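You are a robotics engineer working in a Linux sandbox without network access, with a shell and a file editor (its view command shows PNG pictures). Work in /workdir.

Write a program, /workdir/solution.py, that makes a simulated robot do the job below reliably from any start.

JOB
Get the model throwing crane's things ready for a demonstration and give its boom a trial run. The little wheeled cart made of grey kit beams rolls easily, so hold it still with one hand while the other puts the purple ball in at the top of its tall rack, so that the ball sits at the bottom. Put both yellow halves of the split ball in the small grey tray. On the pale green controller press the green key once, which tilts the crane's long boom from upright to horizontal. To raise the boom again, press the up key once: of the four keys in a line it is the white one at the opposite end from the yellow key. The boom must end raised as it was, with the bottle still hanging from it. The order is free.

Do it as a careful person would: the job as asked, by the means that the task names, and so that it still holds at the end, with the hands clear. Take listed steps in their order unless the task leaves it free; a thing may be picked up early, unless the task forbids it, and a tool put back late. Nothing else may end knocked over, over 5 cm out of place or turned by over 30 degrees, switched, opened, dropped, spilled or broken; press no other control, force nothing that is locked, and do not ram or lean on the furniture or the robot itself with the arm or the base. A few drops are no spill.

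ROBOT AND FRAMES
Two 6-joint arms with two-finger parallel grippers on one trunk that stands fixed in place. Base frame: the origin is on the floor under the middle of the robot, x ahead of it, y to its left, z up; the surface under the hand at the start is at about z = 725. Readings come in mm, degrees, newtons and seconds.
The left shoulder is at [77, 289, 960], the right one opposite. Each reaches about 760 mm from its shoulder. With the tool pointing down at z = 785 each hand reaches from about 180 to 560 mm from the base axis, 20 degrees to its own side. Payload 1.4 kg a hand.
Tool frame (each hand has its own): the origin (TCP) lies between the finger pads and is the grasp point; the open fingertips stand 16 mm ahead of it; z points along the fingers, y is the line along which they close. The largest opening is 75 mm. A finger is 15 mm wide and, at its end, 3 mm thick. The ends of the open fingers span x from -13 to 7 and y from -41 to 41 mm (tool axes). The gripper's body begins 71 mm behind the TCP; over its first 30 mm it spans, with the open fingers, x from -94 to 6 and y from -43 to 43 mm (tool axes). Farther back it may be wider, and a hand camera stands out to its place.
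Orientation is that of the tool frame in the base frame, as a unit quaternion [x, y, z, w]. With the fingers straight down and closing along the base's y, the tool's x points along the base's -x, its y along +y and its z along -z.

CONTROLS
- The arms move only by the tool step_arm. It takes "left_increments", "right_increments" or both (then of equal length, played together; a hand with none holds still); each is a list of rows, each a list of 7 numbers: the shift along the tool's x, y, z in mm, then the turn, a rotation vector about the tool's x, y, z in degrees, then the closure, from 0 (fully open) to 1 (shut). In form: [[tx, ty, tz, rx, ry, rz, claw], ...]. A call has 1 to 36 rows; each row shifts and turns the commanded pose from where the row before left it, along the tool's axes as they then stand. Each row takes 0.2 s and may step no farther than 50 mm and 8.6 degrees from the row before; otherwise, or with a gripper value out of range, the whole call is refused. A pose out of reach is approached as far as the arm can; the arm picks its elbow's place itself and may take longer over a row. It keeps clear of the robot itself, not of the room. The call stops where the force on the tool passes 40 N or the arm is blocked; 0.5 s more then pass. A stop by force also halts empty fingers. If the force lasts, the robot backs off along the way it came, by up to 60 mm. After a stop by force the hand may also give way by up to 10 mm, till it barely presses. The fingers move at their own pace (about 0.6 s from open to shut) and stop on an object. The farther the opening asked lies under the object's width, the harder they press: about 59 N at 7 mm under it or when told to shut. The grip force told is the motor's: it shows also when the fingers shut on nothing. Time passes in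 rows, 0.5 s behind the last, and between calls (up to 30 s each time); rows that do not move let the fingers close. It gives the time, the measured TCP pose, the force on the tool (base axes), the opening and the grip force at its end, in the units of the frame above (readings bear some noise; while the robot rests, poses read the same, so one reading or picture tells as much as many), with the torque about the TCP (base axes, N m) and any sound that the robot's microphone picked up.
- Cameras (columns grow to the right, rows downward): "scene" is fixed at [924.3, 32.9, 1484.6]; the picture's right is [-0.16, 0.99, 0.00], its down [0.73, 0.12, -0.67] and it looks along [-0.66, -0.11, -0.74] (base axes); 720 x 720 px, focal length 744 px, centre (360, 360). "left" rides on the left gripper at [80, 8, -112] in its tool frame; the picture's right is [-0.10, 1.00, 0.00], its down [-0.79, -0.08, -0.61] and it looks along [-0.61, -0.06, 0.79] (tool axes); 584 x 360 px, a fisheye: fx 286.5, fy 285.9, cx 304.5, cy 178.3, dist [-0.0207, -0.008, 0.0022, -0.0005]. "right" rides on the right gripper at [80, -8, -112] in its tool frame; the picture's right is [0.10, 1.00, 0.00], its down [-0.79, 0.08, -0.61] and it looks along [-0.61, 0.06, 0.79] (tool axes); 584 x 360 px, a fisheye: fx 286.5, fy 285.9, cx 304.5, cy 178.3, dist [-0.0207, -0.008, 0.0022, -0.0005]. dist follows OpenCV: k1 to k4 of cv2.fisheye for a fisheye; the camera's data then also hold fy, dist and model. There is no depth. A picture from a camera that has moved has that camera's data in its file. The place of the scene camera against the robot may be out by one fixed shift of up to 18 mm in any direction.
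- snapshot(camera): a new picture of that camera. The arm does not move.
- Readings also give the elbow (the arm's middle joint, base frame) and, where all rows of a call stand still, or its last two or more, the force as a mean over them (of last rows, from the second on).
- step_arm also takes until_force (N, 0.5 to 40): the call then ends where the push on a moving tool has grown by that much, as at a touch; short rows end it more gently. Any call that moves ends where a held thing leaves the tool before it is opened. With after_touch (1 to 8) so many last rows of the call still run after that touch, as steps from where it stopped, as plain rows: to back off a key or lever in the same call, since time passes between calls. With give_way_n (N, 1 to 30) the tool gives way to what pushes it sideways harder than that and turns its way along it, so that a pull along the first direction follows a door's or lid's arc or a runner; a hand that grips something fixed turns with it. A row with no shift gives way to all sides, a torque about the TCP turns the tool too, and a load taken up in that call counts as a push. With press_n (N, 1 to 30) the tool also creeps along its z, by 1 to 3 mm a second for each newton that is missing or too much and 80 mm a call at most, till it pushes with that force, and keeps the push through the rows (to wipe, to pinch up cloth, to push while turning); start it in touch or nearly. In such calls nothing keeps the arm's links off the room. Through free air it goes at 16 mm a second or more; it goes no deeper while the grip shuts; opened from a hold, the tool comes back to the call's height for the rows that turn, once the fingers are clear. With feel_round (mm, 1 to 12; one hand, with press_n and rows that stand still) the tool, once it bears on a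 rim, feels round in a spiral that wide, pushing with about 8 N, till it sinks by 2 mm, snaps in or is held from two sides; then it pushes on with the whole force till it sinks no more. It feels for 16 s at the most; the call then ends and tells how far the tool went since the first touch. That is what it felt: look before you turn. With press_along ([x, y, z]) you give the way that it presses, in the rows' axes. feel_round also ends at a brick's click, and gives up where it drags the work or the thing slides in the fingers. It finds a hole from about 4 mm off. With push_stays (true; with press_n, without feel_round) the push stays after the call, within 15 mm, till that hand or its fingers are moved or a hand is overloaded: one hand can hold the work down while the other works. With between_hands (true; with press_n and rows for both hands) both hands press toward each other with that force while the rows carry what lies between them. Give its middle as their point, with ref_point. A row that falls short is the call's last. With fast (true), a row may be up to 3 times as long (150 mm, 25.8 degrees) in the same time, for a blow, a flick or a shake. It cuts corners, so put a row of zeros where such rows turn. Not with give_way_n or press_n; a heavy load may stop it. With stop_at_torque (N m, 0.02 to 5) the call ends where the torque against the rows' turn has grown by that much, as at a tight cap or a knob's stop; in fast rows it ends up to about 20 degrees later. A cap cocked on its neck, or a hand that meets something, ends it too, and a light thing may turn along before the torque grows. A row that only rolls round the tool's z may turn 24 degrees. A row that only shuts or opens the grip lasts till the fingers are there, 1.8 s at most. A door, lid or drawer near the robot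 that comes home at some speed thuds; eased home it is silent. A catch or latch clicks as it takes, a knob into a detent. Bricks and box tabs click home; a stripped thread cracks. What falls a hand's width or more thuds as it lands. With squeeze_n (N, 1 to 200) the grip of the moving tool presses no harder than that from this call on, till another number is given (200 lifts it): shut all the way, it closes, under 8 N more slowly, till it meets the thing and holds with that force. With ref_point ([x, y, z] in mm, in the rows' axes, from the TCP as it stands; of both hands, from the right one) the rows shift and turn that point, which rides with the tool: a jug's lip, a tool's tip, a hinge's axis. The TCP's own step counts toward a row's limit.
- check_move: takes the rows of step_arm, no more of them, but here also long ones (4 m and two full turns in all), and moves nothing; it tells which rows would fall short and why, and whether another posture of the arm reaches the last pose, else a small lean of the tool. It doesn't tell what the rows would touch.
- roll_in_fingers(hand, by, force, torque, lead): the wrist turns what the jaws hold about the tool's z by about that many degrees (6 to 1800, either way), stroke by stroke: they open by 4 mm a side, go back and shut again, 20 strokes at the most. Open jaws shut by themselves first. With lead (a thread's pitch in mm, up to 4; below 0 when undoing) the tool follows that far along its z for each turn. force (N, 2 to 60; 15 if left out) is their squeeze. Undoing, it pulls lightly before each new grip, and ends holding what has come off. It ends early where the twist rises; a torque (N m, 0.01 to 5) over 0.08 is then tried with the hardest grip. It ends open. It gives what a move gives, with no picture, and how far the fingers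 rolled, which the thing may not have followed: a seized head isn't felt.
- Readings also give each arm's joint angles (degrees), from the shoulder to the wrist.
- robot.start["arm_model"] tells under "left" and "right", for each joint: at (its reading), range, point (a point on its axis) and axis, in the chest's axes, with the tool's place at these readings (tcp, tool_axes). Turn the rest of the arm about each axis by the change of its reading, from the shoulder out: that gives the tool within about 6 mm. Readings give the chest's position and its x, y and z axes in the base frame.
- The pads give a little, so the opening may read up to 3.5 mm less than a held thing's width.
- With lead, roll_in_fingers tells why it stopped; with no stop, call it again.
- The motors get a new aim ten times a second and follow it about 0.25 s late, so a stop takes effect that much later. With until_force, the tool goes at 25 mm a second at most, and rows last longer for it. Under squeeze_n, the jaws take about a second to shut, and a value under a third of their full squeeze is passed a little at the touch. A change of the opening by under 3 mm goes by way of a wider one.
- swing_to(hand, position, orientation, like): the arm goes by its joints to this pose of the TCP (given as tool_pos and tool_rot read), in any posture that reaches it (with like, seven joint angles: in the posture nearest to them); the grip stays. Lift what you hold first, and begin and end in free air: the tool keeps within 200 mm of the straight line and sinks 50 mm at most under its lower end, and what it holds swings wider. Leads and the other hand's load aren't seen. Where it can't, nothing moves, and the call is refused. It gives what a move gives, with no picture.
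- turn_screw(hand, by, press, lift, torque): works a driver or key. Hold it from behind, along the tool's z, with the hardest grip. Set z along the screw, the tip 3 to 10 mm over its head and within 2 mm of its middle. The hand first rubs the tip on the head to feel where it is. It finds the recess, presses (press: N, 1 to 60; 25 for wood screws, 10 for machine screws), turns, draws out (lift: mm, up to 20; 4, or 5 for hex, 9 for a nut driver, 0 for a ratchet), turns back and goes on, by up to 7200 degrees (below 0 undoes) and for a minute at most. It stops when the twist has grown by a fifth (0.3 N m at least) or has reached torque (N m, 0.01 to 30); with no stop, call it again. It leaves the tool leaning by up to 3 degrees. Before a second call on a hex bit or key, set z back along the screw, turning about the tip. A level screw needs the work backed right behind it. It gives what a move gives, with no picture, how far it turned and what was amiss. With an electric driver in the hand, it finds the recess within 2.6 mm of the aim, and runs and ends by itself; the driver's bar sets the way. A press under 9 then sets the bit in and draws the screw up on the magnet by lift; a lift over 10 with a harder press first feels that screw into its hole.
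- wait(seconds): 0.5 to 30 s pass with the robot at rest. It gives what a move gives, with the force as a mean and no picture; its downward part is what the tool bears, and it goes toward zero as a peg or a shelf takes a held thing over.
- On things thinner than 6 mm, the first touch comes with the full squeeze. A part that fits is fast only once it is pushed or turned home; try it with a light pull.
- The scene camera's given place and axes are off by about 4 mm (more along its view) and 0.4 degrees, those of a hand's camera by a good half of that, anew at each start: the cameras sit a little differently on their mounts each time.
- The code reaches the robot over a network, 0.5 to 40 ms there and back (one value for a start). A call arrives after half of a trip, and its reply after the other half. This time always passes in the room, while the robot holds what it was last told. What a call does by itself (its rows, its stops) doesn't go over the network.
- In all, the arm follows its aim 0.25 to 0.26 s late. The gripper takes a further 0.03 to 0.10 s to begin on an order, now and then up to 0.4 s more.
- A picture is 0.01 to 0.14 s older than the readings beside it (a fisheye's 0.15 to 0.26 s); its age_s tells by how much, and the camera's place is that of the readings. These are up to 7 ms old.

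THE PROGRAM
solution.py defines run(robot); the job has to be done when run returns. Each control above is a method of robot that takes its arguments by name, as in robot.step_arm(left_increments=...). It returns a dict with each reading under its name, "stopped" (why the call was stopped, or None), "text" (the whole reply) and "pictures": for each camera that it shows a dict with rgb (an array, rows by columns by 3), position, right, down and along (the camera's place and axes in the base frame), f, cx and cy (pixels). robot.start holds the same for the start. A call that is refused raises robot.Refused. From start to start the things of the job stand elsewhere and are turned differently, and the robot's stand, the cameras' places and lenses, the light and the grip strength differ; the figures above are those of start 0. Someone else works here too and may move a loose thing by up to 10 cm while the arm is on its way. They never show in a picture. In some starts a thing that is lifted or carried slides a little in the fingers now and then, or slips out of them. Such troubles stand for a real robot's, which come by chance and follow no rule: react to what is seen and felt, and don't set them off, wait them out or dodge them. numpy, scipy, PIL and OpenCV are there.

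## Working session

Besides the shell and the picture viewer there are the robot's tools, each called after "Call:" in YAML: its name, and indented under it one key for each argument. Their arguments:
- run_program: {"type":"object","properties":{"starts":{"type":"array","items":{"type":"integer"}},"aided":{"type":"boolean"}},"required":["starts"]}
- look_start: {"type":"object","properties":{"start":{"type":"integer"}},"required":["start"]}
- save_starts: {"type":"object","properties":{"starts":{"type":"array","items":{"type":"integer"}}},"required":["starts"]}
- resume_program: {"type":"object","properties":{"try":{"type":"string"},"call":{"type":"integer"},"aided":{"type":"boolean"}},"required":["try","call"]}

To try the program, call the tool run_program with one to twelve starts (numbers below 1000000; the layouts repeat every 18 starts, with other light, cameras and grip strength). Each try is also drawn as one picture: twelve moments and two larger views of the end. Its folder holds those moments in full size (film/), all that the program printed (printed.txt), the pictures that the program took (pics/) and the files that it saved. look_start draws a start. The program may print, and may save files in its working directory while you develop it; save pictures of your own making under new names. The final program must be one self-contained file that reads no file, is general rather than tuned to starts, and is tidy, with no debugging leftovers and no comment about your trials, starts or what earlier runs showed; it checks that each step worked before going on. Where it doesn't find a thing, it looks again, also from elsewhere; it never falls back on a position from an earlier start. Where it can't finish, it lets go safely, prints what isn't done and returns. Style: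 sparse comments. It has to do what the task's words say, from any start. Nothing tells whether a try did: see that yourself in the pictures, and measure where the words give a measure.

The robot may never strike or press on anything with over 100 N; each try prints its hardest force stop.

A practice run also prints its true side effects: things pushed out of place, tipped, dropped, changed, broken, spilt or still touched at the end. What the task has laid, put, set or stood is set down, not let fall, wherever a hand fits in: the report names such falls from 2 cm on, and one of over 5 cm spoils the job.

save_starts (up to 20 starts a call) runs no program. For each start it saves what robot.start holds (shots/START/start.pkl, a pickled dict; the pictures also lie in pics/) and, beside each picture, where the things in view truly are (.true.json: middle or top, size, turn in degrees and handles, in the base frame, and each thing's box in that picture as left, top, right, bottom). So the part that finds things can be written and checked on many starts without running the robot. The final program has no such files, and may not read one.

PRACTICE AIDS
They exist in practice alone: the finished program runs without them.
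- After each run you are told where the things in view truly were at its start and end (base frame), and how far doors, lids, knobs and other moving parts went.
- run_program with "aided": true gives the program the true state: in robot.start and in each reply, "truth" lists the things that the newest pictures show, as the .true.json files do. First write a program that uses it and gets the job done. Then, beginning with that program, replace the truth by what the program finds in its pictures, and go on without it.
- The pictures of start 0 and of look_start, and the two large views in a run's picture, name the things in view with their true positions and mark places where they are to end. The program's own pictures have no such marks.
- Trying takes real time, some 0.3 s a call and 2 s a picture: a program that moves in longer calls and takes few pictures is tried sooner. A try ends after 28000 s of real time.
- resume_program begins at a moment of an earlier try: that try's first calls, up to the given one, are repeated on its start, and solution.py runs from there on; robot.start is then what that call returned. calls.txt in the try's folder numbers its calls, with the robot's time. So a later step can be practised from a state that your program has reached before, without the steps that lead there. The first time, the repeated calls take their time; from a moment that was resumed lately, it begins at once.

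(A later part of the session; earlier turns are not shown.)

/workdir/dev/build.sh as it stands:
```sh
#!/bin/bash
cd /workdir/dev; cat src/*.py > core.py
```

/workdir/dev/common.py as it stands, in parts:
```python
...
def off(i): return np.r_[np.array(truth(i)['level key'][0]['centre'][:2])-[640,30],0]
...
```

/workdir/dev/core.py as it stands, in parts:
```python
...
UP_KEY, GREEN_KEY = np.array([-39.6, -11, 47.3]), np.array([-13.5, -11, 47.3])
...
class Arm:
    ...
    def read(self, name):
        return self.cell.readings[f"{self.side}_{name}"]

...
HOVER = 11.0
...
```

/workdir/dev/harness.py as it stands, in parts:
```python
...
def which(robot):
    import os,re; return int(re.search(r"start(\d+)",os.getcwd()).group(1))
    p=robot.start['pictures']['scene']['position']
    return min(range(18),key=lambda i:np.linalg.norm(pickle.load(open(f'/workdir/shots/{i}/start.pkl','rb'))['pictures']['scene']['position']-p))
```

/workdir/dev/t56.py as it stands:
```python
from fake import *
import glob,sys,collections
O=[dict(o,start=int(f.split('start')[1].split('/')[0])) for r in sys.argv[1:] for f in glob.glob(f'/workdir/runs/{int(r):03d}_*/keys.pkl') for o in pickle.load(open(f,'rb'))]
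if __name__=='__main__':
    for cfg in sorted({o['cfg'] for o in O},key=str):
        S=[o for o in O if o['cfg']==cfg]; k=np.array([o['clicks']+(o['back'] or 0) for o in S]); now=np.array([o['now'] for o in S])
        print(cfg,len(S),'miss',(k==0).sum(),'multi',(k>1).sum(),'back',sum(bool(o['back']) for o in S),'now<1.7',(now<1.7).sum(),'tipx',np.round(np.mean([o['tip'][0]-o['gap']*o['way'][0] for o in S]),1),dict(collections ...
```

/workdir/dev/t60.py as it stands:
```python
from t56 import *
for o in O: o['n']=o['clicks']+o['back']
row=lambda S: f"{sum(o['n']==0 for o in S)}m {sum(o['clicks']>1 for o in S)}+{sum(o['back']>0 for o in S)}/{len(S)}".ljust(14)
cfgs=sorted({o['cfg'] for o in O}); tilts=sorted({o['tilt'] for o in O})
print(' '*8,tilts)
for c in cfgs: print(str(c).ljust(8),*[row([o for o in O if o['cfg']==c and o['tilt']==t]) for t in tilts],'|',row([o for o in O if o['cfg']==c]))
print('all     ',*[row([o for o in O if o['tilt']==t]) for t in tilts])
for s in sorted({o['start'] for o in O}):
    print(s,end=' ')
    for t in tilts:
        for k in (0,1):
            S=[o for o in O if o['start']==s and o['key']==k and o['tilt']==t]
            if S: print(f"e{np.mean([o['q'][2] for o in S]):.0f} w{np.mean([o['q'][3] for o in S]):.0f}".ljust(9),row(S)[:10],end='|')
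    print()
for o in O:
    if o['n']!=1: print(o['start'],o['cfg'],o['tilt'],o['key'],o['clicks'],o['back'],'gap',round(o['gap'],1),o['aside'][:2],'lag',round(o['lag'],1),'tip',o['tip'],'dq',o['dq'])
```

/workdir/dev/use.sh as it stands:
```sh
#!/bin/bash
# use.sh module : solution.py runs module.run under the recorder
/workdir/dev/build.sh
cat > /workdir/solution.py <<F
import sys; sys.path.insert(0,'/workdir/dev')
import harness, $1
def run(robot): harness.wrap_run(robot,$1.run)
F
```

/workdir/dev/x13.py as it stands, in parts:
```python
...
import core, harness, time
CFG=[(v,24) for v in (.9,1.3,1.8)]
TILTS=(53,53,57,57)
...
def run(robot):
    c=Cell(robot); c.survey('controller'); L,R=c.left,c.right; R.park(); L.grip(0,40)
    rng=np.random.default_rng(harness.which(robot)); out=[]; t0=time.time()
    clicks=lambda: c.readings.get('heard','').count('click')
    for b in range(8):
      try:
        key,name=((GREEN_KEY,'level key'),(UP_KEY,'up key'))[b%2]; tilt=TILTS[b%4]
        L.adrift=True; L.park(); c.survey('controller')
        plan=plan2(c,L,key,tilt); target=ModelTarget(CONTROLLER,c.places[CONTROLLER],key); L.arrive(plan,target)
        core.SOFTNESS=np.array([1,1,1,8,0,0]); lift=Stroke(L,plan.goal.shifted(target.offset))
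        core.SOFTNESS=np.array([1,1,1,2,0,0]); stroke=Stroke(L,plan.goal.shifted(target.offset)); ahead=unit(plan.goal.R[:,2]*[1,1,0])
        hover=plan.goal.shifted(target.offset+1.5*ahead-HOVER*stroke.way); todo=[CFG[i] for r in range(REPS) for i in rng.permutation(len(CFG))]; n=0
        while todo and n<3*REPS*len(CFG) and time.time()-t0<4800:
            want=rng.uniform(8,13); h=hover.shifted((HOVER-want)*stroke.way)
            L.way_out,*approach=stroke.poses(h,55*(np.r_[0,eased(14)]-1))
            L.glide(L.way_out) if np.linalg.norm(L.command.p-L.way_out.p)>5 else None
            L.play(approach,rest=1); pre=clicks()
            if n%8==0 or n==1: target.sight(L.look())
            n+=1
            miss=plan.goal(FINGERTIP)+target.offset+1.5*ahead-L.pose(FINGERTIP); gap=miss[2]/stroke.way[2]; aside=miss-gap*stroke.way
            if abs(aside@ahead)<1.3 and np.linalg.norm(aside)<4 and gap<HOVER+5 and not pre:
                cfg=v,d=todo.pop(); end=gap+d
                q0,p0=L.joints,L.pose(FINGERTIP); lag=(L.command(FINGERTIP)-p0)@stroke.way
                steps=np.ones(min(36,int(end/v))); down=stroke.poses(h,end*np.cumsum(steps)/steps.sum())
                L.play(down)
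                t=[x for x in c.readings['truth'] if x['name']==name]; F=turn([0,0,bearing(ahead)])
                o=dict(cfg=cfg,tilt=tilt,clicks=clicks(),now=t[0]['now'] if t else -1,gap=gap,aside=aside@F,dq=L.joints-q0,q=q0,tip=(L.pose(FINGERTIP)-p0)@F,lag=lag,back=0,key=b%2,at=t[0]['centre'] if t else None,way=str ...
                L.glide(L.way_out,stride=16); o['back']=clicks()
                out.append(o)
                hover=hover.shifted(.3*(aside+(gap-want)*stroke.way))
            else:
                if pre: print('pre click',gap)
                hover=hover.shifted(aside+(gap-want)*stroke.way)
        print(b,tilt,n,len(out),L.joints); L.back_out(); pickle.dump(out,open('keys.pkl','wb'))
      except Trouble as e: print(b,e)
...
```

```bash
cd /workdir/dev; python3 t60.py 33 2>&1 | head -40
```

```text
         [53, 57]
(0.9, 24) 0m 3+0/220     0m 4+0/220     | 0m 7+0/440    
(1.3, 24) 0m 5+0/220     0m 4+0/220     | 0m 9+0/440    
(1.8, 24) 0m 5+0/220     0m 2+0/220     | 0m 7+0/440    
all      0m 13+0/660    0m 10+0/660   
303 e66 w-3   0m 2+0/66 |e56 w4    0m 6+0/66 |e67 w-9   0m 4+0/66 |e64 w-7   0m 2+0/66 |
307 e65 w-6   0m 1+0/66 |e58 w-1   0m 2+0/66 |e67 w-12  0m 0+0/66 |e57 w-5   0m 2+0/66 |
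312 e96 w-24  0m 0+0/66 |e88 w-17  0m 0+0/66 |e98 w-31  0m 0+0/66 |e91 w-25  0m 0+0/66 |
322 e84 w-17  0m 0+0/66 |e76 w-10  0m 1+0/66 |e87 w-23  0m 0+0/66 |e79 w-17  0m 0+0/66 |
323 e81 w-18  0m 0+0/66 |e72 w-11  0m 1+0/66 |e84 w-26  0m 0+0/66 |e77 w-20  0m 2+0/66 |
322 (0.9, 24) 53 1 2 0 gap 7.6 [0.  1.6] lag 17.2 tip [-2.   3.1 -6.8] dq [ 0.   0.8 -0.1  0.1  0.6  0. ]
323 (1.3, 24) 53 1 2 0 gap 12.1 [-1.2  0. ] lag 16.6 tip [ -3.2   2.2 -11.2] dq [ 0.   1.1  0.  -0.1  0.4 -0.2]
323 (1.3, 24) 57 1 2 0 gap 5.7 [-0.8 -0.1] lag 8.5 tip [-1.4  1.8 -4.9] dq [ 0.   0.7  0.5 -1.4  0.3 -0.3]
323 (0.9, 24) 57 1 2 0 gap 9.9 [0.  1.9] lag 3.2 tip [-4.1  3.7 -8.9] dq [-0.2  0.5  1.4 -1.7  0.1 -0.8]
307 (1.8, 24) 53 0 2 0 gap 9.8 [-0.3  2.5] lag 11.5 tip [ -3.    1.3 -11.2] dq [-0.1  0.8  0.6 -0.8 -0.1  0. ]
307 (1.8, 24) 53 1 2 0 gap 11.5 [0.3 0.1] lag 9.5 tip [ -2.6   1.  -11.8] dq [-0.1  1.   0.4 -0.8 -0.1 -0.2]
307 (0.9, 24) 57 1 2 0 gap 7.4 [0.8 0.6] lag 22.8 tip [-0.9  0.4 -7.6] dq [ 0.   0.8  0.4 -1.3  0.1 -0.3]
307 (1.3, 24) 53 1 2 0 gap 6.3 [ 0.4 -0.7] lag 12.6 tip [-0.8 -0.3 -7.3] dq [ 0.1  0.9 -0.4 -0.4  0.2 -0.1]
307 (1.3, 24) 57 1 2 0 gap 8.0 [ 0.5 -0.1] lag 24.4 tip [-1.4  0.7 -8.2] dq [ 0.   0.7  0.5 -1.1  0.1 -0.1]
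303 (1.3, 24) 53 0 2 0 gap 9.3 [-0.1  1.4] lag 9.4 tip [ -1.4   0.8 -10.8] dq [ 0.1  1.3 -0.2 -0.5  0.5  0. ]
303 (0.9, 24) 53 1 2 0 gap 8.8 [0.3 0.2] lag 5.2 tip [-0.3  2.2 -9. ] dq [-0.1  1.   0.1 -0.9  0.1 -0.4]
303 (1.3, 24) 53 1 2 0 gap 10.0 [ 1.1 -0.7] lag 1.2 tip [ -1.   -1.  -10.4] dq [ 0.2  1.3 -0.2 -0.9  0.3 -0.2]
303 (1.8, 24) 53 1 2 0 gap 13.2 [1.1 0.6] lag 5.8 tip [ -1.5   1.6 -13.4] dq [ 0.   1.6 -0.5 -0.2  0.3 -0.3]
303 (0.9, 24) 57 0 2 0 gap 7.1 [-0.2  0.1] lag 14.6 tip [-2.  -0.2 -7.7] dq [ 0.2  0.9  0.2 -0.9  0.6 -0.1]
303 (1.3, 24) 57 0 2 0 gap 7.6 [-1.2  0.4] lag 22.3 tip [-1.9  2.  -7.9] dq [ 0.   0.7  0.4 -0.7  0.3 -0.1]
303 (1.3, 24) 53 0 2 0 gap 8.1 [-0.6  2.7] lag 13.1 tip [-1.4  1.  -9.3] dq [ 0.   0.9  0.1 -0.6  0.2 -0.3]
303 (1.8, 24) 53 1 2 0 gap 13.3 [-0.7 -1. ] lag 13.0 tip [ -3.3   2.2 -13.6] dq [ 0.2  1.3  0.4 -0.7  0.7 -0.3]
303 (1.8, 24) 53 1 2 0 gap 10.4 [0.2 1.8] lag 16.0 tip [ -2.5   1.7 -11. ] dq [ 0.1  1.   0.3 -0.5  0.4  0. ]
303 (0.9, 24) 53 1 2 0 gap 7.1 [-0.6  1.2] lag 9.1 tip [ 0.5  1.5 -7.4] dq [-0.1  1.  -0.2 -0.8  0.2 -0.2]
303 (0.9, 24) 57 0 2 0 gap 8.4 [-0.1 -0.1] lag 23.9 tip [-2.  -0.3 -8.9] dq [ 0.1  0.9 -0.4  0.3  0.2  0. ]
303 (1.8, 24) 57 0 2 0 gap 12.7 [-0.6 -0.1] lag 29.0 tip [ -4.1   2.3 -13.6] dq [ 0.   0.9  1.  -1.1  0.3 -0.1]
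303 (1.3, 24) 57 1 2 0 gap 7.1 [0.1 0.9] lag 13.3 tip [-0.8  1.2 -6.8] dq [ 0.   0.8 -0.1 -0.3  0.2 -0.3]
303 (1.8, 24) 57 1 2 0 gap 12.5 [ 0.5 -0.1] lag 18.5 tip [ -3.2   2.6 -12. ] dq [ 0.2  1.2  0.3 -0.7  0.8 -0.2]
```

```bash
cd /workdir/dev; cat > t62.py <<'F'
from t56 import *
def feat(o): return dict(gap=o['gap'],ax=o['aside'][0],ay=o['aside'][1],lag=o['lag'],dsh=o['dq'][1],del_=o['dq'][2],dwr=o['dq'][3],d5=o['dq'][4],tipx=o['tip'][0]-o['gap']*o['way'][0],land=o['tip'][0]-o['gap']*o['way'][0]-o['aside'][0],tipy=o['tip'][1]-o['gap']*o['way'][1],over=-o['tip'][2]+o['gap']*o['way'][2],elb=o['q'][2],wr=o['q'][3],sh=o['q'][1],q5=o['q'][4],wayx=10*o['way'][0],eshare=o['dq'][2]/o['dq'][1])
S=[o for o in O if o['tilt']>50 and o['cfg']!='same' and (isinstance(o['cfg'],str) or o['cfg'][0]<3)]
F=[feat(o) for o in S]; m=np.array([o['clicks']>1 for o in S]); print(len(S),m.sum())
for k in F[0]:
    x=np.array([f[k] for f in F]); qs=np.quantile(x,np.linspace(0,1,9)); idx=np.clip(np.searchsorted(qs,x,'right')-1,0,7)
    print(' ',k.ljust(6),qs,[int(m[idx==j].sum()) for j in range(8)])
F
python3 t62.py 31 32 33
```

```text
2376 42
  gap    [ 3.4  7.9  8.9  9.6 10.4 11.1 11.9 13.  15.9] [13, 7, 2, 5, 3, 2, 5, 5]
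  ax     [-1.3 -0.8 -0.5 -0.2  0.   0.2  0.5  0.8  1.3] [8, 6, 2, 5, 5, 5, 8, 3]
  ay     [-3.5 -1.1 -0.7 -0.4 -0.1  0.2  0.5  1.   3.3] [3, 5, 3, 4, 10, 6, 4, 7]
  lag    [-1.7  6.8  9.  10.4 11.5 12.5 14.  16.7 30.8] [7, 4, 6, 4, 3, 5, 4, 9]
  dsh    [0.2 0.7 0.8 0.9 0.9 1.  1.  1.1 1.7] [3, 3, 8, 2, 8, 0, 11, 7]
  del_   [-0.8  0.2  0.4  0.5  0.6  0.7  0.8  0.9  1.9] [12, 5, 7, 6, 2, 3, 3, 4]
  dwr    [-3.1 -1.4 -1.2 -1.  -0.9 -0.8 -0.7 -0.5  0.4] [4, 4, 9, 2, 3, 6, 4, 10]
  d5     [-0.3  0.   0.1  0.1  0.2  0.3  0.3  0.5  1. ] [2, 3, 5, 2, 6, 8, 6, 10]
  tipx   [-1.5  0.1  0.4  0.7  0.9  1.2  1.4  1.8  4.1] [2, 5, 6, 4, 7, 4, 8, 6]
  land   [-1.9 -0.1  0.3  0.6  0.9  1.2  1.5  1.9  4.6] [3, 3, 3, 7, 5, 6, 7, 8]
  tipy   [-2.9 -0.7 -0.3 -0.1  0.2  0.4  0.7  1.1  2.9] [5, 5, 8, 6, 3, 5, 6, 4]
  over   [-1.1  0.2  0.5  0.8  1.   1.2  1.4  1.8  2.9] [3, 6, 3, 4, 4, 4, 7, 11]
  elb    [51.1 58.  65.3 67.6 76.7 80.7 85.1 89.2 99.8] [11, 8, 10, 4, 4, 1, 3, 1]
  wr     [-35.5 -24.9 -19.8 -16.9 -13.2  -9.7  -6.   -3.2   6. ] [3, 1, 3, 1, 3, 9, 9, 13]
  sh     [52.7 56.1 58.7 61.6 63.8 66.1 67.3 69.9 76.1] [1, 1, 4, 3, 7, 9, 7, 10]
  q5     [ 88.2  95.6  99.2 103.7 105.  107.9 110.3 113.4 117.5] [1, 1, 3, 9, 4, 4, 7, 13]
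  wayx   [-4.5 -4.4 -4.2 -4.1 -3.9 -3.8 -3.6 -3.4 -3.2] [0, 1, 1, 7, 3, 7, 10, 13]
  eshare [-0.7  0.2  0.4  0.5  0.6  0.7  0.9  1.2  9. ] [12, 6, 5, 4, 3, 7, 4, 1]
```

```bash
cd /workdir/dev; python3 - <<'F'
s=open('x13.py').read()
s=s.replace("CFG=[(v,24) for v in (.9,1.3,1.8)]","CFG=[(1.8,24)]").replace("REPS=11","REPS=36")
s=s.replace("key,name=((GREEN_KEY,'level key'),(UP_KEY,'up key'))[b%2]; tilt=TILTS[b%4]","tilt,soft,out_=list(itertools.product((58,64),(1,1.7),(0,1.5)))[b]; k=(bin(b).count('1')+harness.which(robot)//2)%2; key,name=((GREEN_KEY,'level key'),(UP_KEY,'up key'))[k]")
s=s.replace("core.SOFTNESS=np.array([1,1,1,2,0,0])","core.SOFTNESS=np.array([1,1,soft,2,0,0])").replace("1.5*ahead","out_*ahead").replace("key=b%2","key=k")
s=s.replace("want=rng.uniform(8,13)","want=rng.uniform(11,18)").replace("gap<HOVER+5","9<gap<21").replace("o=dict(cfg=cfg,","o=dict(cfg=(soft,out_),")
open('x14.py','w').write(s)
F
python3 -m py_compile x14.py; ./use.sh x14; python3 - <<'F'
import sys; sys.path.insert(0,'/workdir/dev')
from common import *
print([(i,*off(i).round()[:2]) for i in range(18)])
F
```

```text
[(0, np.float64(0.0), np.float64(0.0)), (1, np.float64(35.0), np.float64(-36.0)), (2, np.float64(35.0), np.float64(-36.0)), (3, np.float64(0.0), np.float64(0.0)), (4, np.float64(0.0), np.float64(0.0)), (5, np.float64(0.0), np.float64(0.0)), (6, np.float64(0.0), np.float64(70.0)), (7, np.float64(-36.0), np.float64(-36.0)), (8, np.float64(0.0), np.float64(0.0)), (9, np.float64(0.0), np.float64(0.0)), (10, np.float64(0.0), np.float64(0.0)), (11, np.float64(35.0), np.float64(-36.0)), (12, np.float64(-1.0), np.float64(70.0)), (13, np.float64(0.0), np.float64(0.0)), (14, np.float64(-36.0), np.float64(-36.0)), (15, np.float64(0.0), np.float64(-71.0)), (16, np.float64(0.0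), np.float64(0.0)), (17, np.float64(0.0), np.float64(0.0))]
```

Call:
run_program:
  starts: [303,321,307,317,339]
  aided: true

```text
start 303: the program ran to its end; ended at 3724 s after 1169 calls; force stops 0; side effects: none; picture: runs/034_start303/film.png
truly, at the start (base frame, mm): ball cart middle [362.0, -216.0, 834.0], turned -118.0 degrees; plastic ball middle [518.0, -301.0, 751.0], turned 158.0 degrees; cart ball rack top [352.0, -217.0, 770.0], turned -118.0 degrees; half of a split ball middle [498.0, 123.0, 738.0], turned 9.0 degrees; grey scrap tray top [445.0, -4.0, 728.0], turned -42.0 degrees; half of a split ball middle [502.0, -106.0, 738.0], turned -135.0 degrees; level key middle [640.0, -41.0, 770.0], slid to -0.0 (shut 0.0, open 2.0); up key middle [652.0, -18.0, 770.0], slid to -0.0 (shut 0.0, open 2.0); ball gate middle [325.0, -199.0, 781.0], turned to 0.0 degrees (shut 0.0, open 95.0); cart lamp key middle [412.0, -243.0, 796.0], slid to -0.0 (shut 0.0, open 2.0); cart wheel middle [362.0, -292.0, 753.0], turned to 0.0 degrees (shut 0.0, open 360.0); cart front wheel middle [274.0, -229.0, 736.0], turned to 0.0 degrees (shut 0.0, open 360.0); cart wheel middle [425.0, -174.0, 753.0], turned to 0.0 degrees (shut 0.0, open 360.0); cart front wheel middle [325.0, -135.0, 736.0], turned to 0.0 degrees (shut 0.0, open 360.0); scrap tray middle [445.0, -4.0, 742.0], turned -42.0 degrees; printer front flap middle [279.0, -527.0, 935.0], turned to -0.0 degrees (shut 0.0, open 88.0)
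truly, at the end (base frame, mm): ball cart middle [362.0, -216.0, 834.0], turned -118.0 degrees; plastic ball middle [518.0, -301.0, 751.0], turned 158.0 degrees; half of a split ball middle [498.0, 123.0, 738.0], turned 9.0 degrees; grey scrap tray top [445.0, -4.0, 728.0], turned -42.0 degrees; half of a split ball middle [502.0, -106.0, 738.0], turned -135.0 degrees; level key middle [640.0, -40.0, 770.0], slid to -0.0 (shut 0.0, open 2.0); up key middle [652.0, -18.0, 770.0], slid to -0.0 (shut 0.0, open 2.0); arm key middle [627.0, -64.0, 770.0], slid to -0.0 (shut 0.0, open 2.0); controller power key middle [680.0, -33.0, 770.0], slid to -0.0 (shut 0.0, open 2.0); crane controller middle [643.0, -59.0, 747.0], turned -119.0 degrees; catch motor cable middle [697.0, -142.0, 731.0]; winch motor cable middle [627.0, 82.0, 744.0]; boom catch middle [773.0, 27.0, 787.0], turned to -0.0 degrees (shut 0.0, open 20.0); winch motor pinion middle [682.0, 98.0, 775.0], turned to 1109.1 degrees (shut 0.0, open 360.0); winch string middle [755.0, 77.0, 805.0]; angle sensor cable middle [585.0, 112.0, 810.0]
truly, parts that move: level key slides from 0 (shut) to 2 (open) mm: -0 at the start, -0 to 2 on the way, -0 at the end; up key slides from 0 (shut) to 2 (open) mm: -0 at the start, -0 to 2 on the way, -0 at the end; ball gate turns from 0 (shut) to 95 (open) degrees: 0 at the start, 0 to 0 on the way, 0 at the end; cart lamp key slides from 0 (shut) to 2 (open) mm: -0 at the start, -0 to -0 on the way, -0 at the end; cart wheel turns from 0 (shut) to 360 (open) degrees: 0 at the start, 0 to 0 on the way, 0 at the end; cart front wheel turns from 0 (shut) to 360 (open) degrees: 0 at the start, 0 to 0 on the way, 0 at the end; cart wheel turns from 0 (shut) to 360 (open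) degrees: 0 at the start, 0 to 0 on the way, 0 at the end; cart front wheel turns from 0 (shut) to 360 (open) degrees: 0 at the start, 0 to 0 on the way, 0 at the end
ght controller 0.71 [-4.5 -6.4 19.9] [-7.7 -5.   2.5]
  !! 1167 None ['heard: click']
7 64 49 288 [ 44.2  71.2  58.1 -13.4 125.3 -71.9]
288
real 3531

start 321: the program ran to its end; ended at 3861 s after 1221 calls; force stops 0; side effects: none; picture: runs/034_start321/film.png
truly, at the start (base frame, mm): ball cart middle [362.0, -216.0, 834.0], turned -118.0 degrees; plastic ball middle [518.0, -301.0, 751.0], turned 158.0 degrees; cart ball rack top [352.0, -217.0, 770.0], turned -118.0 degrees; half of a split ball middle [498.0, 123.0, 738.0], turned 9.0 degrees; grey scrap tray top [445.0, -4.0, 728.0], turned -42.0 degrees; half of a split ball middle [502.0, -106.0, 738.0], turned -135.0 degrees; level key middle [640.0, -41.0, 770.0], slid to -0.0 (shut 0.0, open 2.0); up key middle [652.0, -18.0, 770.0], slid to -0.0 (shut 0.0, open 2.0); ball gate middle [325.0, -199.0, 781.0], turned to 0.0 degrees (shut 0.0, open 95.0); cart lamp key middle [412.0, -243.0, 796.0], slid to -0.0 (shut 0.0, open 2.0); cart wheel middle [425.0, -174.0, 753.0], turned to 0.0 degrees (shut 0.0, open 360.0); cart wheel middle [362.0, -292.0, 753.0], turned to 0.0 degrees (shut 0.0, open 360.0); cart front wheel middle [325.0, -135.0, 736.0], turned to 0.0 degrees (shut 0.0, open 360.0); cart front wheel middle [274.0, -229.0, 736.0], turned to 0.0 degrees (shut 0.0, open 360.0); scrap tray middle [445.0, -4.0, 742.0], turned -42.0 degrees; angle sensor cable middle [586.0, 112.0, 810.0]
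truly, at the end (base frame, mm): ball cart middle [362.0, -216.0, 834.0], turned -118.0 degrees; plastic ball middle [518.0, -301.0, 751.0], turned 158.0 degrees; cart ball rack top [352.0, -217.0, 770.0], turned -118.0 degrees; half of a split ball middle [498.0, 123.0, 738.0], turned 9.0 degrees; grey scrap tray top [445.0, -4.0, 728.0], turned -42.0 degrees; half of a split ball middle [502.0, -106.0, 738.0], turned -135.0 degrees; level key middle [640.0, -40.0, 770.0], slid to -0.0 (shut 0.0, open 2.0); up key middle [652.0, -18.0, 770.0], slid to -0.0 (shut 0.0, open 2.0); controller power key middle [680.0, -33.0, 770.0], slid to -0.0 (shut 0.0, open 2.0); arm key middle [627.0, -64.0, 770.0], slid to -0.0 (shut 0.0, open 2.0); crane controller middle [643.0, -59.0, 747.0], turned -119.0 degrees; throw key middle [614.0, -87.0, 770.0], slid to -0.0 (shut 0.0, open 2.0); boom catch middle [773.0, 27.0, 787.0], turned to -0.0 degrees (shut 0.0, open 20.0); winch motor pinion middle [682.0, 98.0, 775.0], turned to -3.8 degrees (shut 0.0, open 360.0); winch motor cable middle [627.0, 81.0, 744.0]; catch motor cable middle [697.0, -142.0, 731.0]
truly, parts that move: level key slides from 0 (shut) to 2 (open) mm: -0 at the start, -0 to 2 on the way, -0 at the end; up key slides from 0 (shut) to 2 (open) mm: -0 at the start, -0 to 2 on the way, -0 at the end; ball gate turns from 0 (shut) to 95 (open) degrees: 0 at the start, 0 to 0 on the way, 0 at the end; cart lamp key slides from 0 (shut) to 2 (open) mm: -0 at the start, -0 to -0 on the way, -0 at the end; cart wheel turns from 0 (shut) to 360 (open) degrees: 0 at the start, 0 to 0 on the way, 0 at the end; cart wheel turns from 0 (shut) to 360 (open) degrees: 0 at the start, 0 to 0 on the way, 0 at the end; cart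 front wheel turns from 0 (shut) to 360 (open) degrees: 0 at the start, 0 to 0 on the way, 0 at the end; cart front wheel turns from 0 (shut) to 360 (open) degrees: 0 at the start, 0 to 0 on the way, 0 at the end
None ['heard: click']
  !! 1215 None ['heard: click']
  !! 1219 None ['heard: click']
7 64 46 288 [ 39.8  66.7  65.8 -17.5 116.3 -74.6]
288
real 3682

start 307: the program ran to its end; ended at 3551 s after 1104 calls; force stops 0; side effects: none; picture: runs/034_start307/film.png
truly, at the start (base frame, mm): ball cart middle [424.0, -144.0, 834.0], turned -105.0 degrees; plastic ball middle [589.0, -303.0, 751.0], turned 25.0 degrees; cart ball rack top [414.0, -147.0, 770.0], turned -105.0 degrees; half of a split ball middle [550.0, 150.0, 738.0], turned 45.0 degrees; grey scrap tray top [483.0, 53.0, 728.0], turned -69.0 degrees; half of a split ball middle [551.0, -88.0, 738.0], turned 39.0 degrees; level key middle [675.0, -6.0, 770.0], slid to -0.0 (shut 0.0, open 2.0); up key middle [687.0, 17.0, 770.0], slid to -0.0 (shut 0.0, open 2.0); ball gate middle [384.0, -136.0, 781.0], turned to 0.0 degrees (shut 0.0, open 95.0); cart front wheel middle [341.0, -177.0, 736.0], turned to 0.0 degrees (shut 0.0, open 360.0); scrap tray middle [483.0, 53.0, 742.0], turned -69.0 degrees; cart lamp key middle [479.0, -158.0, 796.0], slid to -0.0 (shut 0.0, open 2.0); cart front wheel middle [369.0, -74.0, 736.0], turned to 0.0 degrees (shut 0.0, open 360.0); cart wheel middle [441.0, -218.0, 753.0], turned to 0.0 degrees (shut 0.0, open 360.0); printer front flap middle [315.0, -491.0, 935.0], turned to -0.0 degrees (shut 0.0, open 88.0); cart wheel middle [476.0, -88.0, 753.0], turned to 0.0 degrees (shut 0.0, open 360.0)
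truly, at the end (base frame, mm): ball cart middle [424.0, -144.0, 834.0], turned -105.0 degrees; plastic ball middle [589.0, -303.0, 751.0], turned 25.0 degrees; cart ball rack top [414.0, -147.0, 770.0], turned -105.0 degrees; half of a split ball middle [550.0, 150.0, 738.0], turned 45.0 degrees; grey scrap tray top [483.0, 53.0, 728.0], turned -69.0 degrees; half of a split ball middle [551.0, -88.0, 738.0], turned 39.0 degrees; level key middle [675.0, -5.0, 770.0], slid to -0.0 (shut 0.0, open 2.0); up key middle [687.0, 18.0, 770.0], slid to -0.0 (shut 0.0, open 2.0); arm key middle [662.0, -29.0, 770.0], slid to -0.0 (shut 0.0, open 2.0); controller power key middle [715.0, 2.0, 770.0], slid to -0.0 (shut 0.0, open 2.0); crane controller middle [678.0, -24.0, 747.0], turned -119.0 degrees; catch motor cable middle [733.0, -107.0, 731.0]; winch motor cable middle [662.0, 117.0, 744.0]; boom catch middle [809.0, 62.0, 787.0], turned to -0.0 degrees (shut 0.0, open 20.0); winch motor pinion middle [717.0, 133.0, 775.0], turned to 1107.7 degrees (shut 0.0, open 360.0); winch string middle [790.0, 112.0, 805.0]
truly, parts that move: level key slides from 0 (shut) to 2 (open) mm: -0 at the start, -0 to 2 on the way, -0 at the end; up key slides from 0 (shut) to 2 (open) mm: -0 at the start, -0 to 2 on the way, -0 at the end; ball gate turns from 0 (shut) to 95 (open) degrees: 0 at the start, 0 to 0 on the way, 0 at the end; cart front wheel turns from 0 (shut) to 360 (open) degrees: 0 at the start, 0 to 0 on the way, 0 at the end; cart lamp key slides from 0 (shut) to 2 (open) mm: -0 at the start, -0 to -0 on the way, -0 at the end; cart front wheel turns from 0 (shut) to 360 (open) degrees: 0 at the start, 0 to 0 on the way, 0 at the end; cart wheel turns from 0 (shut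) to 360 (open) degrees: 0 at the start, 0 to 0 on the way, 0 at the end; printer front flap turns from 0 (shut) to 88 (open) degrees: -0 at the start, -0 to -0 on the way, -0 at the end
None ['heard: click']
  !! 1099 None ['heard: click']
  !! 1102 None ['heard: click']
7 64 48 288 [ 35.2  68.3  68.3 -24.6 106.8 -80.8]
288
real 3415

start 317: the program ran to its end; ended at 3720 s after 1169 calls; force stops 0; side effects: none; picture: runs/034_start317/film.png
truly, at the start (base frame, mm): ball cart middle [424.0, -144.0, 834.0], turned -105.0 degrees; plastic ball middle [608.0, -310.0, 751.0], turned 127.0 degrees; cart ball rack top [414.0, -147.0, 770.0], turned -105.0 degrees; half of a split ball middle [520.0, 147.0, 738.0], turned -126.0 degrees; grey scrap tray top [467.0, 43.0, 728.0], turned -135.0 degrees; half of a split ball middle [537.0, -71.0, 738.0], turned -135.0 degrees; level key middle [675.0, -6.0, 770.0], slid to -0.0 (shut 0.0, open 2.0); up key middle [687.0, 17.0, 770.0], slid to -0.0 (shut 0.0, open 2.0); ball gate middle [384.0, -136.0, 781.0], turned to 0.0 degrees (shut 0.0, open 95.0); scrap tray middle [467.0, 43.0, 742.0], turned -135.0 degrees; cart lamp key middle [479.0, -158.0, 796.0], slid to -0.0 (shut 0.0, open 2.0); cart front wheel middle [341.0, -177.0, 736.0], turned to 0.0 degrees (shut 0.0, open 360.0); cart front wheel middle [369.0, -74.0, 736.0], turned to 0.0 degrees (shut 0.0, open 360.0); cart wheel middle [441.0, -218.0, 753.0], turned to 0.0 degrees (shut 0.0, open 360.0); cart wheel middle [476.0, -88.0, 753.0], turned to 0.0 degrees (shut 0.0, open 360.0); angle sensor cable middle [621.0, 147.0, 810.0]
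truly, at the end (base frame, mm): ball cart middle [424.0, -144.0, 834.0], turned -105.0 degrees; plastic ball middle [608.0, -310.0, 751.0], turned 127.0 degrees; cart ball rack top [414.0, -147.0, 770.0], turned -105.0 degrees; half of a split ball middle [520.0, 147.0, 738.0], turned -126.0 degrees; grey scrap tray top [467.0, 43.0, 728.0], turned -135.0 degrees; half of a split ball middle [537.0, -71.0, 738.0], turned -135.0 degrees; up key middle [687.0, 18.0, 770.0], slid to -0.0 (shut 0.0, open 2.0); controller power key middle [715.0, 2.0, 770.0], slid to -0.0 (shut 0.0, open 2.0); crane controller middle [678.0, -24.0, 747.0], turned -119.0 degrees; winch motor cable middle [662.0, 117.0, 744.0]; winch motor pinion middle [717.0, 133.0, 775.0], turned to -3.8 degrees (shut 0.0, open 360.0); boom catch middle [809.0, 62.0, 787.0], turned to -0.0 degrees (shut 0.0, open 20.0); angle sensor cable middle [620.0, 148.0, 810.0]; catch motor cable middle [733.0, -107.0, 731.0]; winch crank middle [773.0, 135.0, 773.0], turned to -2.6 degrees (shut 0.0, open 360.0); winch string middle [786.0, 115.0, 946.0]
truly, parts that move: level key slides from 0 (shut) to 2 (open) mm: -0 at the start, -0 to 2 on the way, -0 at the end; up key slides from 0 (shut) to 2 (open) mm: -0 at the start, -0 to 2 on the way, -0 at the end; ball gate turns from 0 (shut) to 95 (open) degrees: 0 at the start, 0 to 0 on the way, 0 at the end; cart lamp key slides from 0 (shut) to 2 (open) mm: -0 at the start, -0 to -0 on the way, -0 at the end; cart front wheel turns from 0 (shut) to 360 (open) degrees: 0 at the start, 0 to 0 on the way, 0 at the end; cart front wheel turns from 0 (shut) to 360 (open) degrees: 0 at the start, 0 to 0 on the way, 0 at the end; cart wheel turns from 0 (shut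) to 360 (open) degrees: 0 at the start, 0 to 0 on the way, 0 at the end; cart wheel turns from 0 (shut) to 360 (open) degrees: 0 at the start, 0 to 0 on the way, 0 at the end
None ['heard: click']
  !! 1164 None ['heard: click']
  !! 1167 None ['heard: click']
7 64 47 288 [ 33.4  75.1  58.5 -20.9 112.3 -79.9]
288
real 3575

start 339: the program ran to its end; ended at 3608 s after 1129 calls; force stops 0; side effects: none; picture: runs/034_start339/film.png
truly, at the start (base frame, mm): ball cart middle [362.0, -216.0, 834.0], turned -118.0 degrees; plastic ball middle [518.0, -301.0, 751.0], turned 158.0 degrees; cart ball rack top [352.0, -217.0, 770.0], turned -118.0 degrees; half of a split ball middle [498.0, 123.0, 738.0], turned 9.0 degrees; grey scrap tray top [445.0, -4.0, 728.0], turned -42.0 degrees; half of a split ball middle [502.0, -106.0, 738.0], turned -135.0 degrees; level key middle [640.0, -41.0, 770.0], slid to -0.0 (shut 0.0, open 2.0); up key middle [652.0, -18.0, 770.0], slid to -0.0 (shut 0.0, open 2.0); ball gate middle [325.0, -199.0, 781.0], turned to 0.0 degrees (shut 0.0, open 95.0); cart lamp key middle [412.0, -243.0, 796.0], slid to -0.0 (shut 0.0, open 2.0); cart wheel middle [362.0, -292.0, 753.0], turned to 0.0 degrees (shut 0.0, open 360.0); cart front wheel middle [274.0, -229.0, 736.0], turned to 0.0 degrees (shut 0.0, open 360.0); cart wheel middle [425.0, -174.0, 753.0], turned to 0.0 degrees (shut 0.0, open 360.0); cart front wheel middle [325.0, -135.0, 736.0], turned to 0.0 degrees (shut 0.0, open 360.0); scrap tray middle [445.0, -4.0, 742.0], turned -42.0 degrees; printer front flap middle [279.0, -527.0, 935.0], turned to -0.0 degrees (shut 0.0, open 88.0)
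truly, at the end (base frame, mm): ball cart middle [362.0, -216.0, 834.0], turned -118.0 degrees; plastic ball middle [518.0, -301.0, 751.0], turned 158.0 degrees; cart ball rack top [352.0, -217.0, 770.0], turned -118.0 degrees; half of a split ball middle [498.0, 123.0, 738.0], turned 9.0 degrees; grey scrap tray top [445.0, -4.0, 728.0], turned -42.0 degrees; half of a split ball middle [502.0, -106.0, 738.0], turned -135.0 degrees; level key middle [640.0, -40.0, 770.0], slid to -0.0 (shut 0.0, open 2.0); up key middle [652.0, -18.0, 770.0], slid to -0.0 (shut 0.0, open 2.0); arm key middle [627.0, -64.0, 770.0], slid to -0.0 (shut 0.0, open 2.0); controller power key middle [680.0, -33.0, 770.0], slid to -0.0 (shut 0.0, open 2.0); throw key middle [614.0, -87.0, 770.0], slid to -0.0 (shut 0.0, open 2.0); crane controller middle [643.0, -59.0, 747.0], turned -119.0 degrees; catch motor cable middle [697.0, -142.0, 731.0]; winch motor cable middle [627.0, 82.0, 744.0]; boom catch middle [773.0, 27.0, 787.0], turned to -0.0 degrees (shut 0.0, open 20.0); winch motor pinion middle [682.0, 98.0, 775.0], turned to 1108.9 degrees (shut 0.0, open 360.0)
truly, parts that move: level key slides from 0 (shut) to 2 (open) mm: -0 at the start, -0 to 2 on the way, -0 at the end; up key slides from 0 (shut) to 2 (open) mm: -0 at the start, -0 to 2 on the way, -0 at the end; ball gate turns from 0 (shut) to 95 (open) degrees: 0 at the start, 0 to 0 on the way, 0 at the end; cart lamp key slides from 0 (shut) to 2 (open) mm: -0 at the start, -0 to -0 on the way, -0 at the end; cart wheel turns from 0 (shut) to 360 (open) degrees: 0 at the start, 0 to 0 on the way, 0 at the end; cart front wheel turns from 0 (shut) to 360 (open) degrees: 0 at the start, 0 to 0 on the way, 0 at the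 end; cart wheel turns from 0 (shut) to 360 (open) degrees: 0 at the start, 0 to 0 on the way, 0 at the end; cart front wheel turns from 0 (shut) to 360 (open) degrees: 0 at the start, 0 to 0 on the way, 0 at the end
None ['heard: click']
  !! 1124 None ['heard: click']
  !! 1127 None ['heard: click']
7 64 37 288 [ 42.3  66.8  68.4 -21.4 117.3 -75.7]
288
real 3581
```

```bash
cd /workdir/dev; python3 t60.py 34 2>&1 | head -40;  python3 t62.py 34
```

```text
         [58, 64]
(1, 0)   0m 5+0/180     0m 2+0/180     | 0m 7+0/360    
(1, 1.5) 0m 4+0/180     0m 7+0/180     | 0m 11+0/360   
(1.7, 0) 0m 3+0/180     0m 1+0/180     | 0m 4+0/360    
(1.7, 1.5) 0m 0+0/180     0m 1+0/180     | 0m 1+0/360    
all      0m 12+0/720    0m 11+0/720   
303 e68 w-10  0m 2+0/72 |e62 w-5   0m 0+0/72 |e62 w-13  0m 1+0/72 |e62 w-13  0m 3+0/72 |
307 e68 w-14  0m 0+0/72 |e56 w-5   0m 0+0/72 |e69 w-22  0m 0+0/72 |e65 w-19  0m 0+0/72 |
317 e64 w-13  0m 0+0/72 |e54 w-6   0m 0+0/72 |e65 w-22  0m 1+0/72 |e60 w-19  0m 0+0/72 |
321 e67 w-10  0m 3+0/72 |e62 w-6   0m 2+0/72 |e61 w-12  0m 3+0/72 |e69 w-18  0m 1+0/72 |
339 e71 w-12  0m 3+0/72 |e62 w-6   0m 2+0/72 |e70 w-19  0m 1+0/72 |e70 w-19  0m 1+0/72 |
339 (1, 0) 58 1 2 0 gap 14.9 [0.4 1.9] lag 11.2 tip [ -3.8   3.6 -14.2] dq [ 0.   1.1  0.7 -0.6  0.4 -0.5]
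339 (1, 0) 58 1 2 0 gap 17.4 [-0.2 -0. ] lag 10.2 tip [ -5.3   1.6 -16.7] dq [ 0.3  1.3  0.7 -0.9  0.6 -0.1]
339 (1, 1.5) 58 0 2 0 gap 13.8 [-0.3  1.3] lag 12.1 tip [ -3.6   1.4 -13.7] dq [ 0.   1.3  0.4 -0.9  0.3 -0.3]
339 (1, 1.5) 58 0 2 0 gap 9.6 [-0.7  0.6] lag 5.1 tip [-3.   1.6 -9.4] dq [ 0.   0.8  0.5 -0.9  0.5 -0.1]
339 (1, 1.5) 58 0 2 0 gap 15.9 [-1.   1.6] lag 4.9 tip [ -4.9   3.2 -15.4] dq [ 0.   1.1  0.8 -0.6  0.2 -0.1]
339 (1, 0) 64 0 2 0 gap 12.7 [0.  0.6] lag 11.4 tip [ -3.2   1.7 -12.2] dq [ 0.   1.1  0.4 -0.7  0.1 -0.3]
339 (1, 1.5) 64 1 2 0 gap 14.2 [-0.7  0.8] lag 15.8 tip [ -3.7   2.3 -13.1] dq [ 0.1  1.1  0.7 -1.1  0.3 -0.2]
321 (1, 0) 58 0 2 0 gap 17.0 [-0.5 -0.9] lag 12.1 tip [ -5.3   3.  -17.8] dq [ 0.   1.2  0.5  0.   0.  -0.1]
321 (1, 0) 58 0 2 0 gap 19.9 [-1.2  0.8] lag 16.2 tip [ -6.9   5.3 -20.1] dq [-0.1  1.2  1.4 -0.8  0.4 -0.6]
321 (1, 0) 58 0 2 0 gap 14.7 [-0.2 -1.7] lag 18.1 tip [ -3.6   2.7 -15.2] dq [ 0.   1.3  0.4 -0.6  0.3 -0.2]
321 (1.7, 0) 58 1 2 0 gap 11.6 [-1.  -0.3] lag 9.9 tip [ -2.5   3.2 -11.6] dq [ 0.   1.1  0.3 -0.4  0.4 -0.2]
321 (1.7, 0) 58 1 2 0 gap 16.6 [-0.6  0.1] lag 11.5 tip [ -3.8   4.3 -15.9] dq [-0.1  1.   1.1 -1.1  0.  -0.3]
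321 (1, 1.5) 64 0 2 0 gap 12.2 [1.  0.7] lag 12.8 tip [ -2.2   3.5 -12. ] dq [ 0.   1.2  0.3 -1.1  0.6 -0.3]
321 (1, 1.5) 64 0 2 0 gap 10.4 [0.4 0.4] lag 15.5 tip [ -2.6   3.6 -10.6] dq [-0.1  0.8  0.9 -1.2  0.3 -0.2]
321 (1, 1.5) 64 0 2 0 gap 10.6 [-0.1  0.2] lag 13.3 tip [ -2.7   2.6 -11. ] dq [ 0.1  1.1  0.1 -0.4  0.6 -0.1]
321 (1.7, 1.5) 64 1 2 0 gap 17.2 [-0.5 -2. ] lag 12.7 tip [ -5.7   3.1 -16.1] dq [ 0.   0.8  1.8 -1.6  0.  -0.4]
303 (1, 1.5) 58 0 2 0 gap 10.3 [-0.3 -1.3] lag 8.7 tip [ -1.7   1.8 -10.7] dq [ 0.   1.1  0.5 -1.6  0.4 -0.2]
303 (1.7, 0) 58 0 2 0 gap 15.4 [ 0.6 -1.4] lag 12.0 tip [ -5.1   2.9 -15.1] dq [ 0.1  1.   1.4 -1.5  0.3 -0.4]
303 (1, 0) 64 0 2 0 gap 14.1 [-1.1 -1.2] lag 11.9 tip [ -3.1   3.7 -13.6] dq [ 0.   1.2  0.6 -1.2  0.4 -0.4]
303 (1, 1.5) 64 1 2 0 gap 17.1 [-0.3  0.3] lag 15.4 tip [ -3.6   3.6 -15.5] dq [ 0.   1.5  0.   0.   0.4 -0.1]
303 (1, 1.5) 64 1 2 0 gap 13.7 [-1.  -0.3] lag 17.7 tip [ -2.6   4.  -12.4] dq [ 0.   1.2  0.5 -1.2  0.6  0. ]
303 (1, 1.5) 64 1 2 0 gap 16.5 [-0.8  0.1] lag 19.0 tip [ -3.8   4.  -15.4] dq [ 0.1  1.3  0.6 -0.7  0.4 -0.4]
317 (1.7, 0) 64 0 2 0 gap 13.8 [-0.4  0.5] lag 20.3 tip [ -5.9   2.3 -13. ] dq [ 0.   0.5  1.5 -0.8 -0.1  0. ]
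1440 23
  gap    [ 9.  11.6 12.8 13.8 14.6 15.5 16.5 17.8 21. ] [5, 2, 2, 3, 3, 1, 6, 1]
  ax     [-1.3 -0.9 -0.6 -0.3 -0.   0.2  0.5  0.8  1.3] [5, 4, 5, 4, 1, 2, 1, 1]
  ay     [-3.7 -1.7 -1.  -0.5 -0.   0.3  0.8  1.4  3.9] [1, 4, 1, 3, 4, 5, 3, 2]
  lag    [ 1.3  8.6 10.2 11.4 12.4 13.6 15.2 18.5 30.8] [2, 2, 2, 6, 3, 0, 6, 2]
  dsh    [0.2 0.7 0.8 0.9 1.  1.  1.1 1.3 1.8] [1, 0, 3, 0, 0, 8, 6, 5]
  del_   [-0.4  0.4  0.6  0.8  0.9  1.1  1.3  1.6  2.5] [6, 5, 5, 2, 1, 0, 3, 1]
  dwr    [-2.5 -1.5 -1.2 -1.1 -0.9 -0.8 -0.7 -0.5  0.5] [2, 1, 4, 2, 3, 2, 5, 4]
  d5     [-0.2  0.   0.   0.1  0.2  0.2  0.3  0.5  0.9] [1, 0, 3, 1, 0, 5, 8, 5]
  tipx   [-2.3 -0.4 -0.   0.2  0.5  0.7  1.   1.4  3.1] [1, 1, 1, 5, 2, 2, 6, 5]
  land   [-3.  -0.8 -0.3  0.2  0.5  0.9  1.2  1.8  4.1] [0, 0, 3, 3, 3, 3, 6, 5]
  tipy   [-2.2 -0.7 -0.4 -0.1  0.1  0.3  0.6  1.   2.8] [2, 2, 2, 0, 4, 5, 5, 3]
  over   [-1.   0.1  0.4  0.6  0.8  1.   1.1  1.4  2.1] [3, 1, 8, 1, 3, 3, 1, 3]
  elb    [52.3 59.6 61.4 62.7 64.6 66.9 68.6 69.6 72.6] [0, 5, 2, 4, 2, 5, 3, 2]
  wr     [-23.6 -20.1 -18.8 -14.1 -13.  -11.5  -9.   -5.4  -1.9] [1, 1, 2, 4, 3, 8, 3, 1]
  sh     [63.6 66.3 67.8 68.5 69.1 71.  71.6 73.1 76.1] [7, 1, 4, 3, 1, 2, 5, 0]
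  q5     [ 96.7 106.5 109.1 111.7 112.4 116.4 117.5 123.4 125.4] [1, 2, 3, 2, 3, 3, 3, 6]
  wayx   [-4.1 -3.8 -3.6 -3.5 -3.4 -3.4 -3.2 -3.1 -2.9] [1, 1, 3, 3, 4, 0, 3, 8]
  eshare [-0.3  0.4  0.5  0.7  1.   1.3  1.6  2.   8.5] [6, 7, 4, 0, 3, 1, 0, 2]
```

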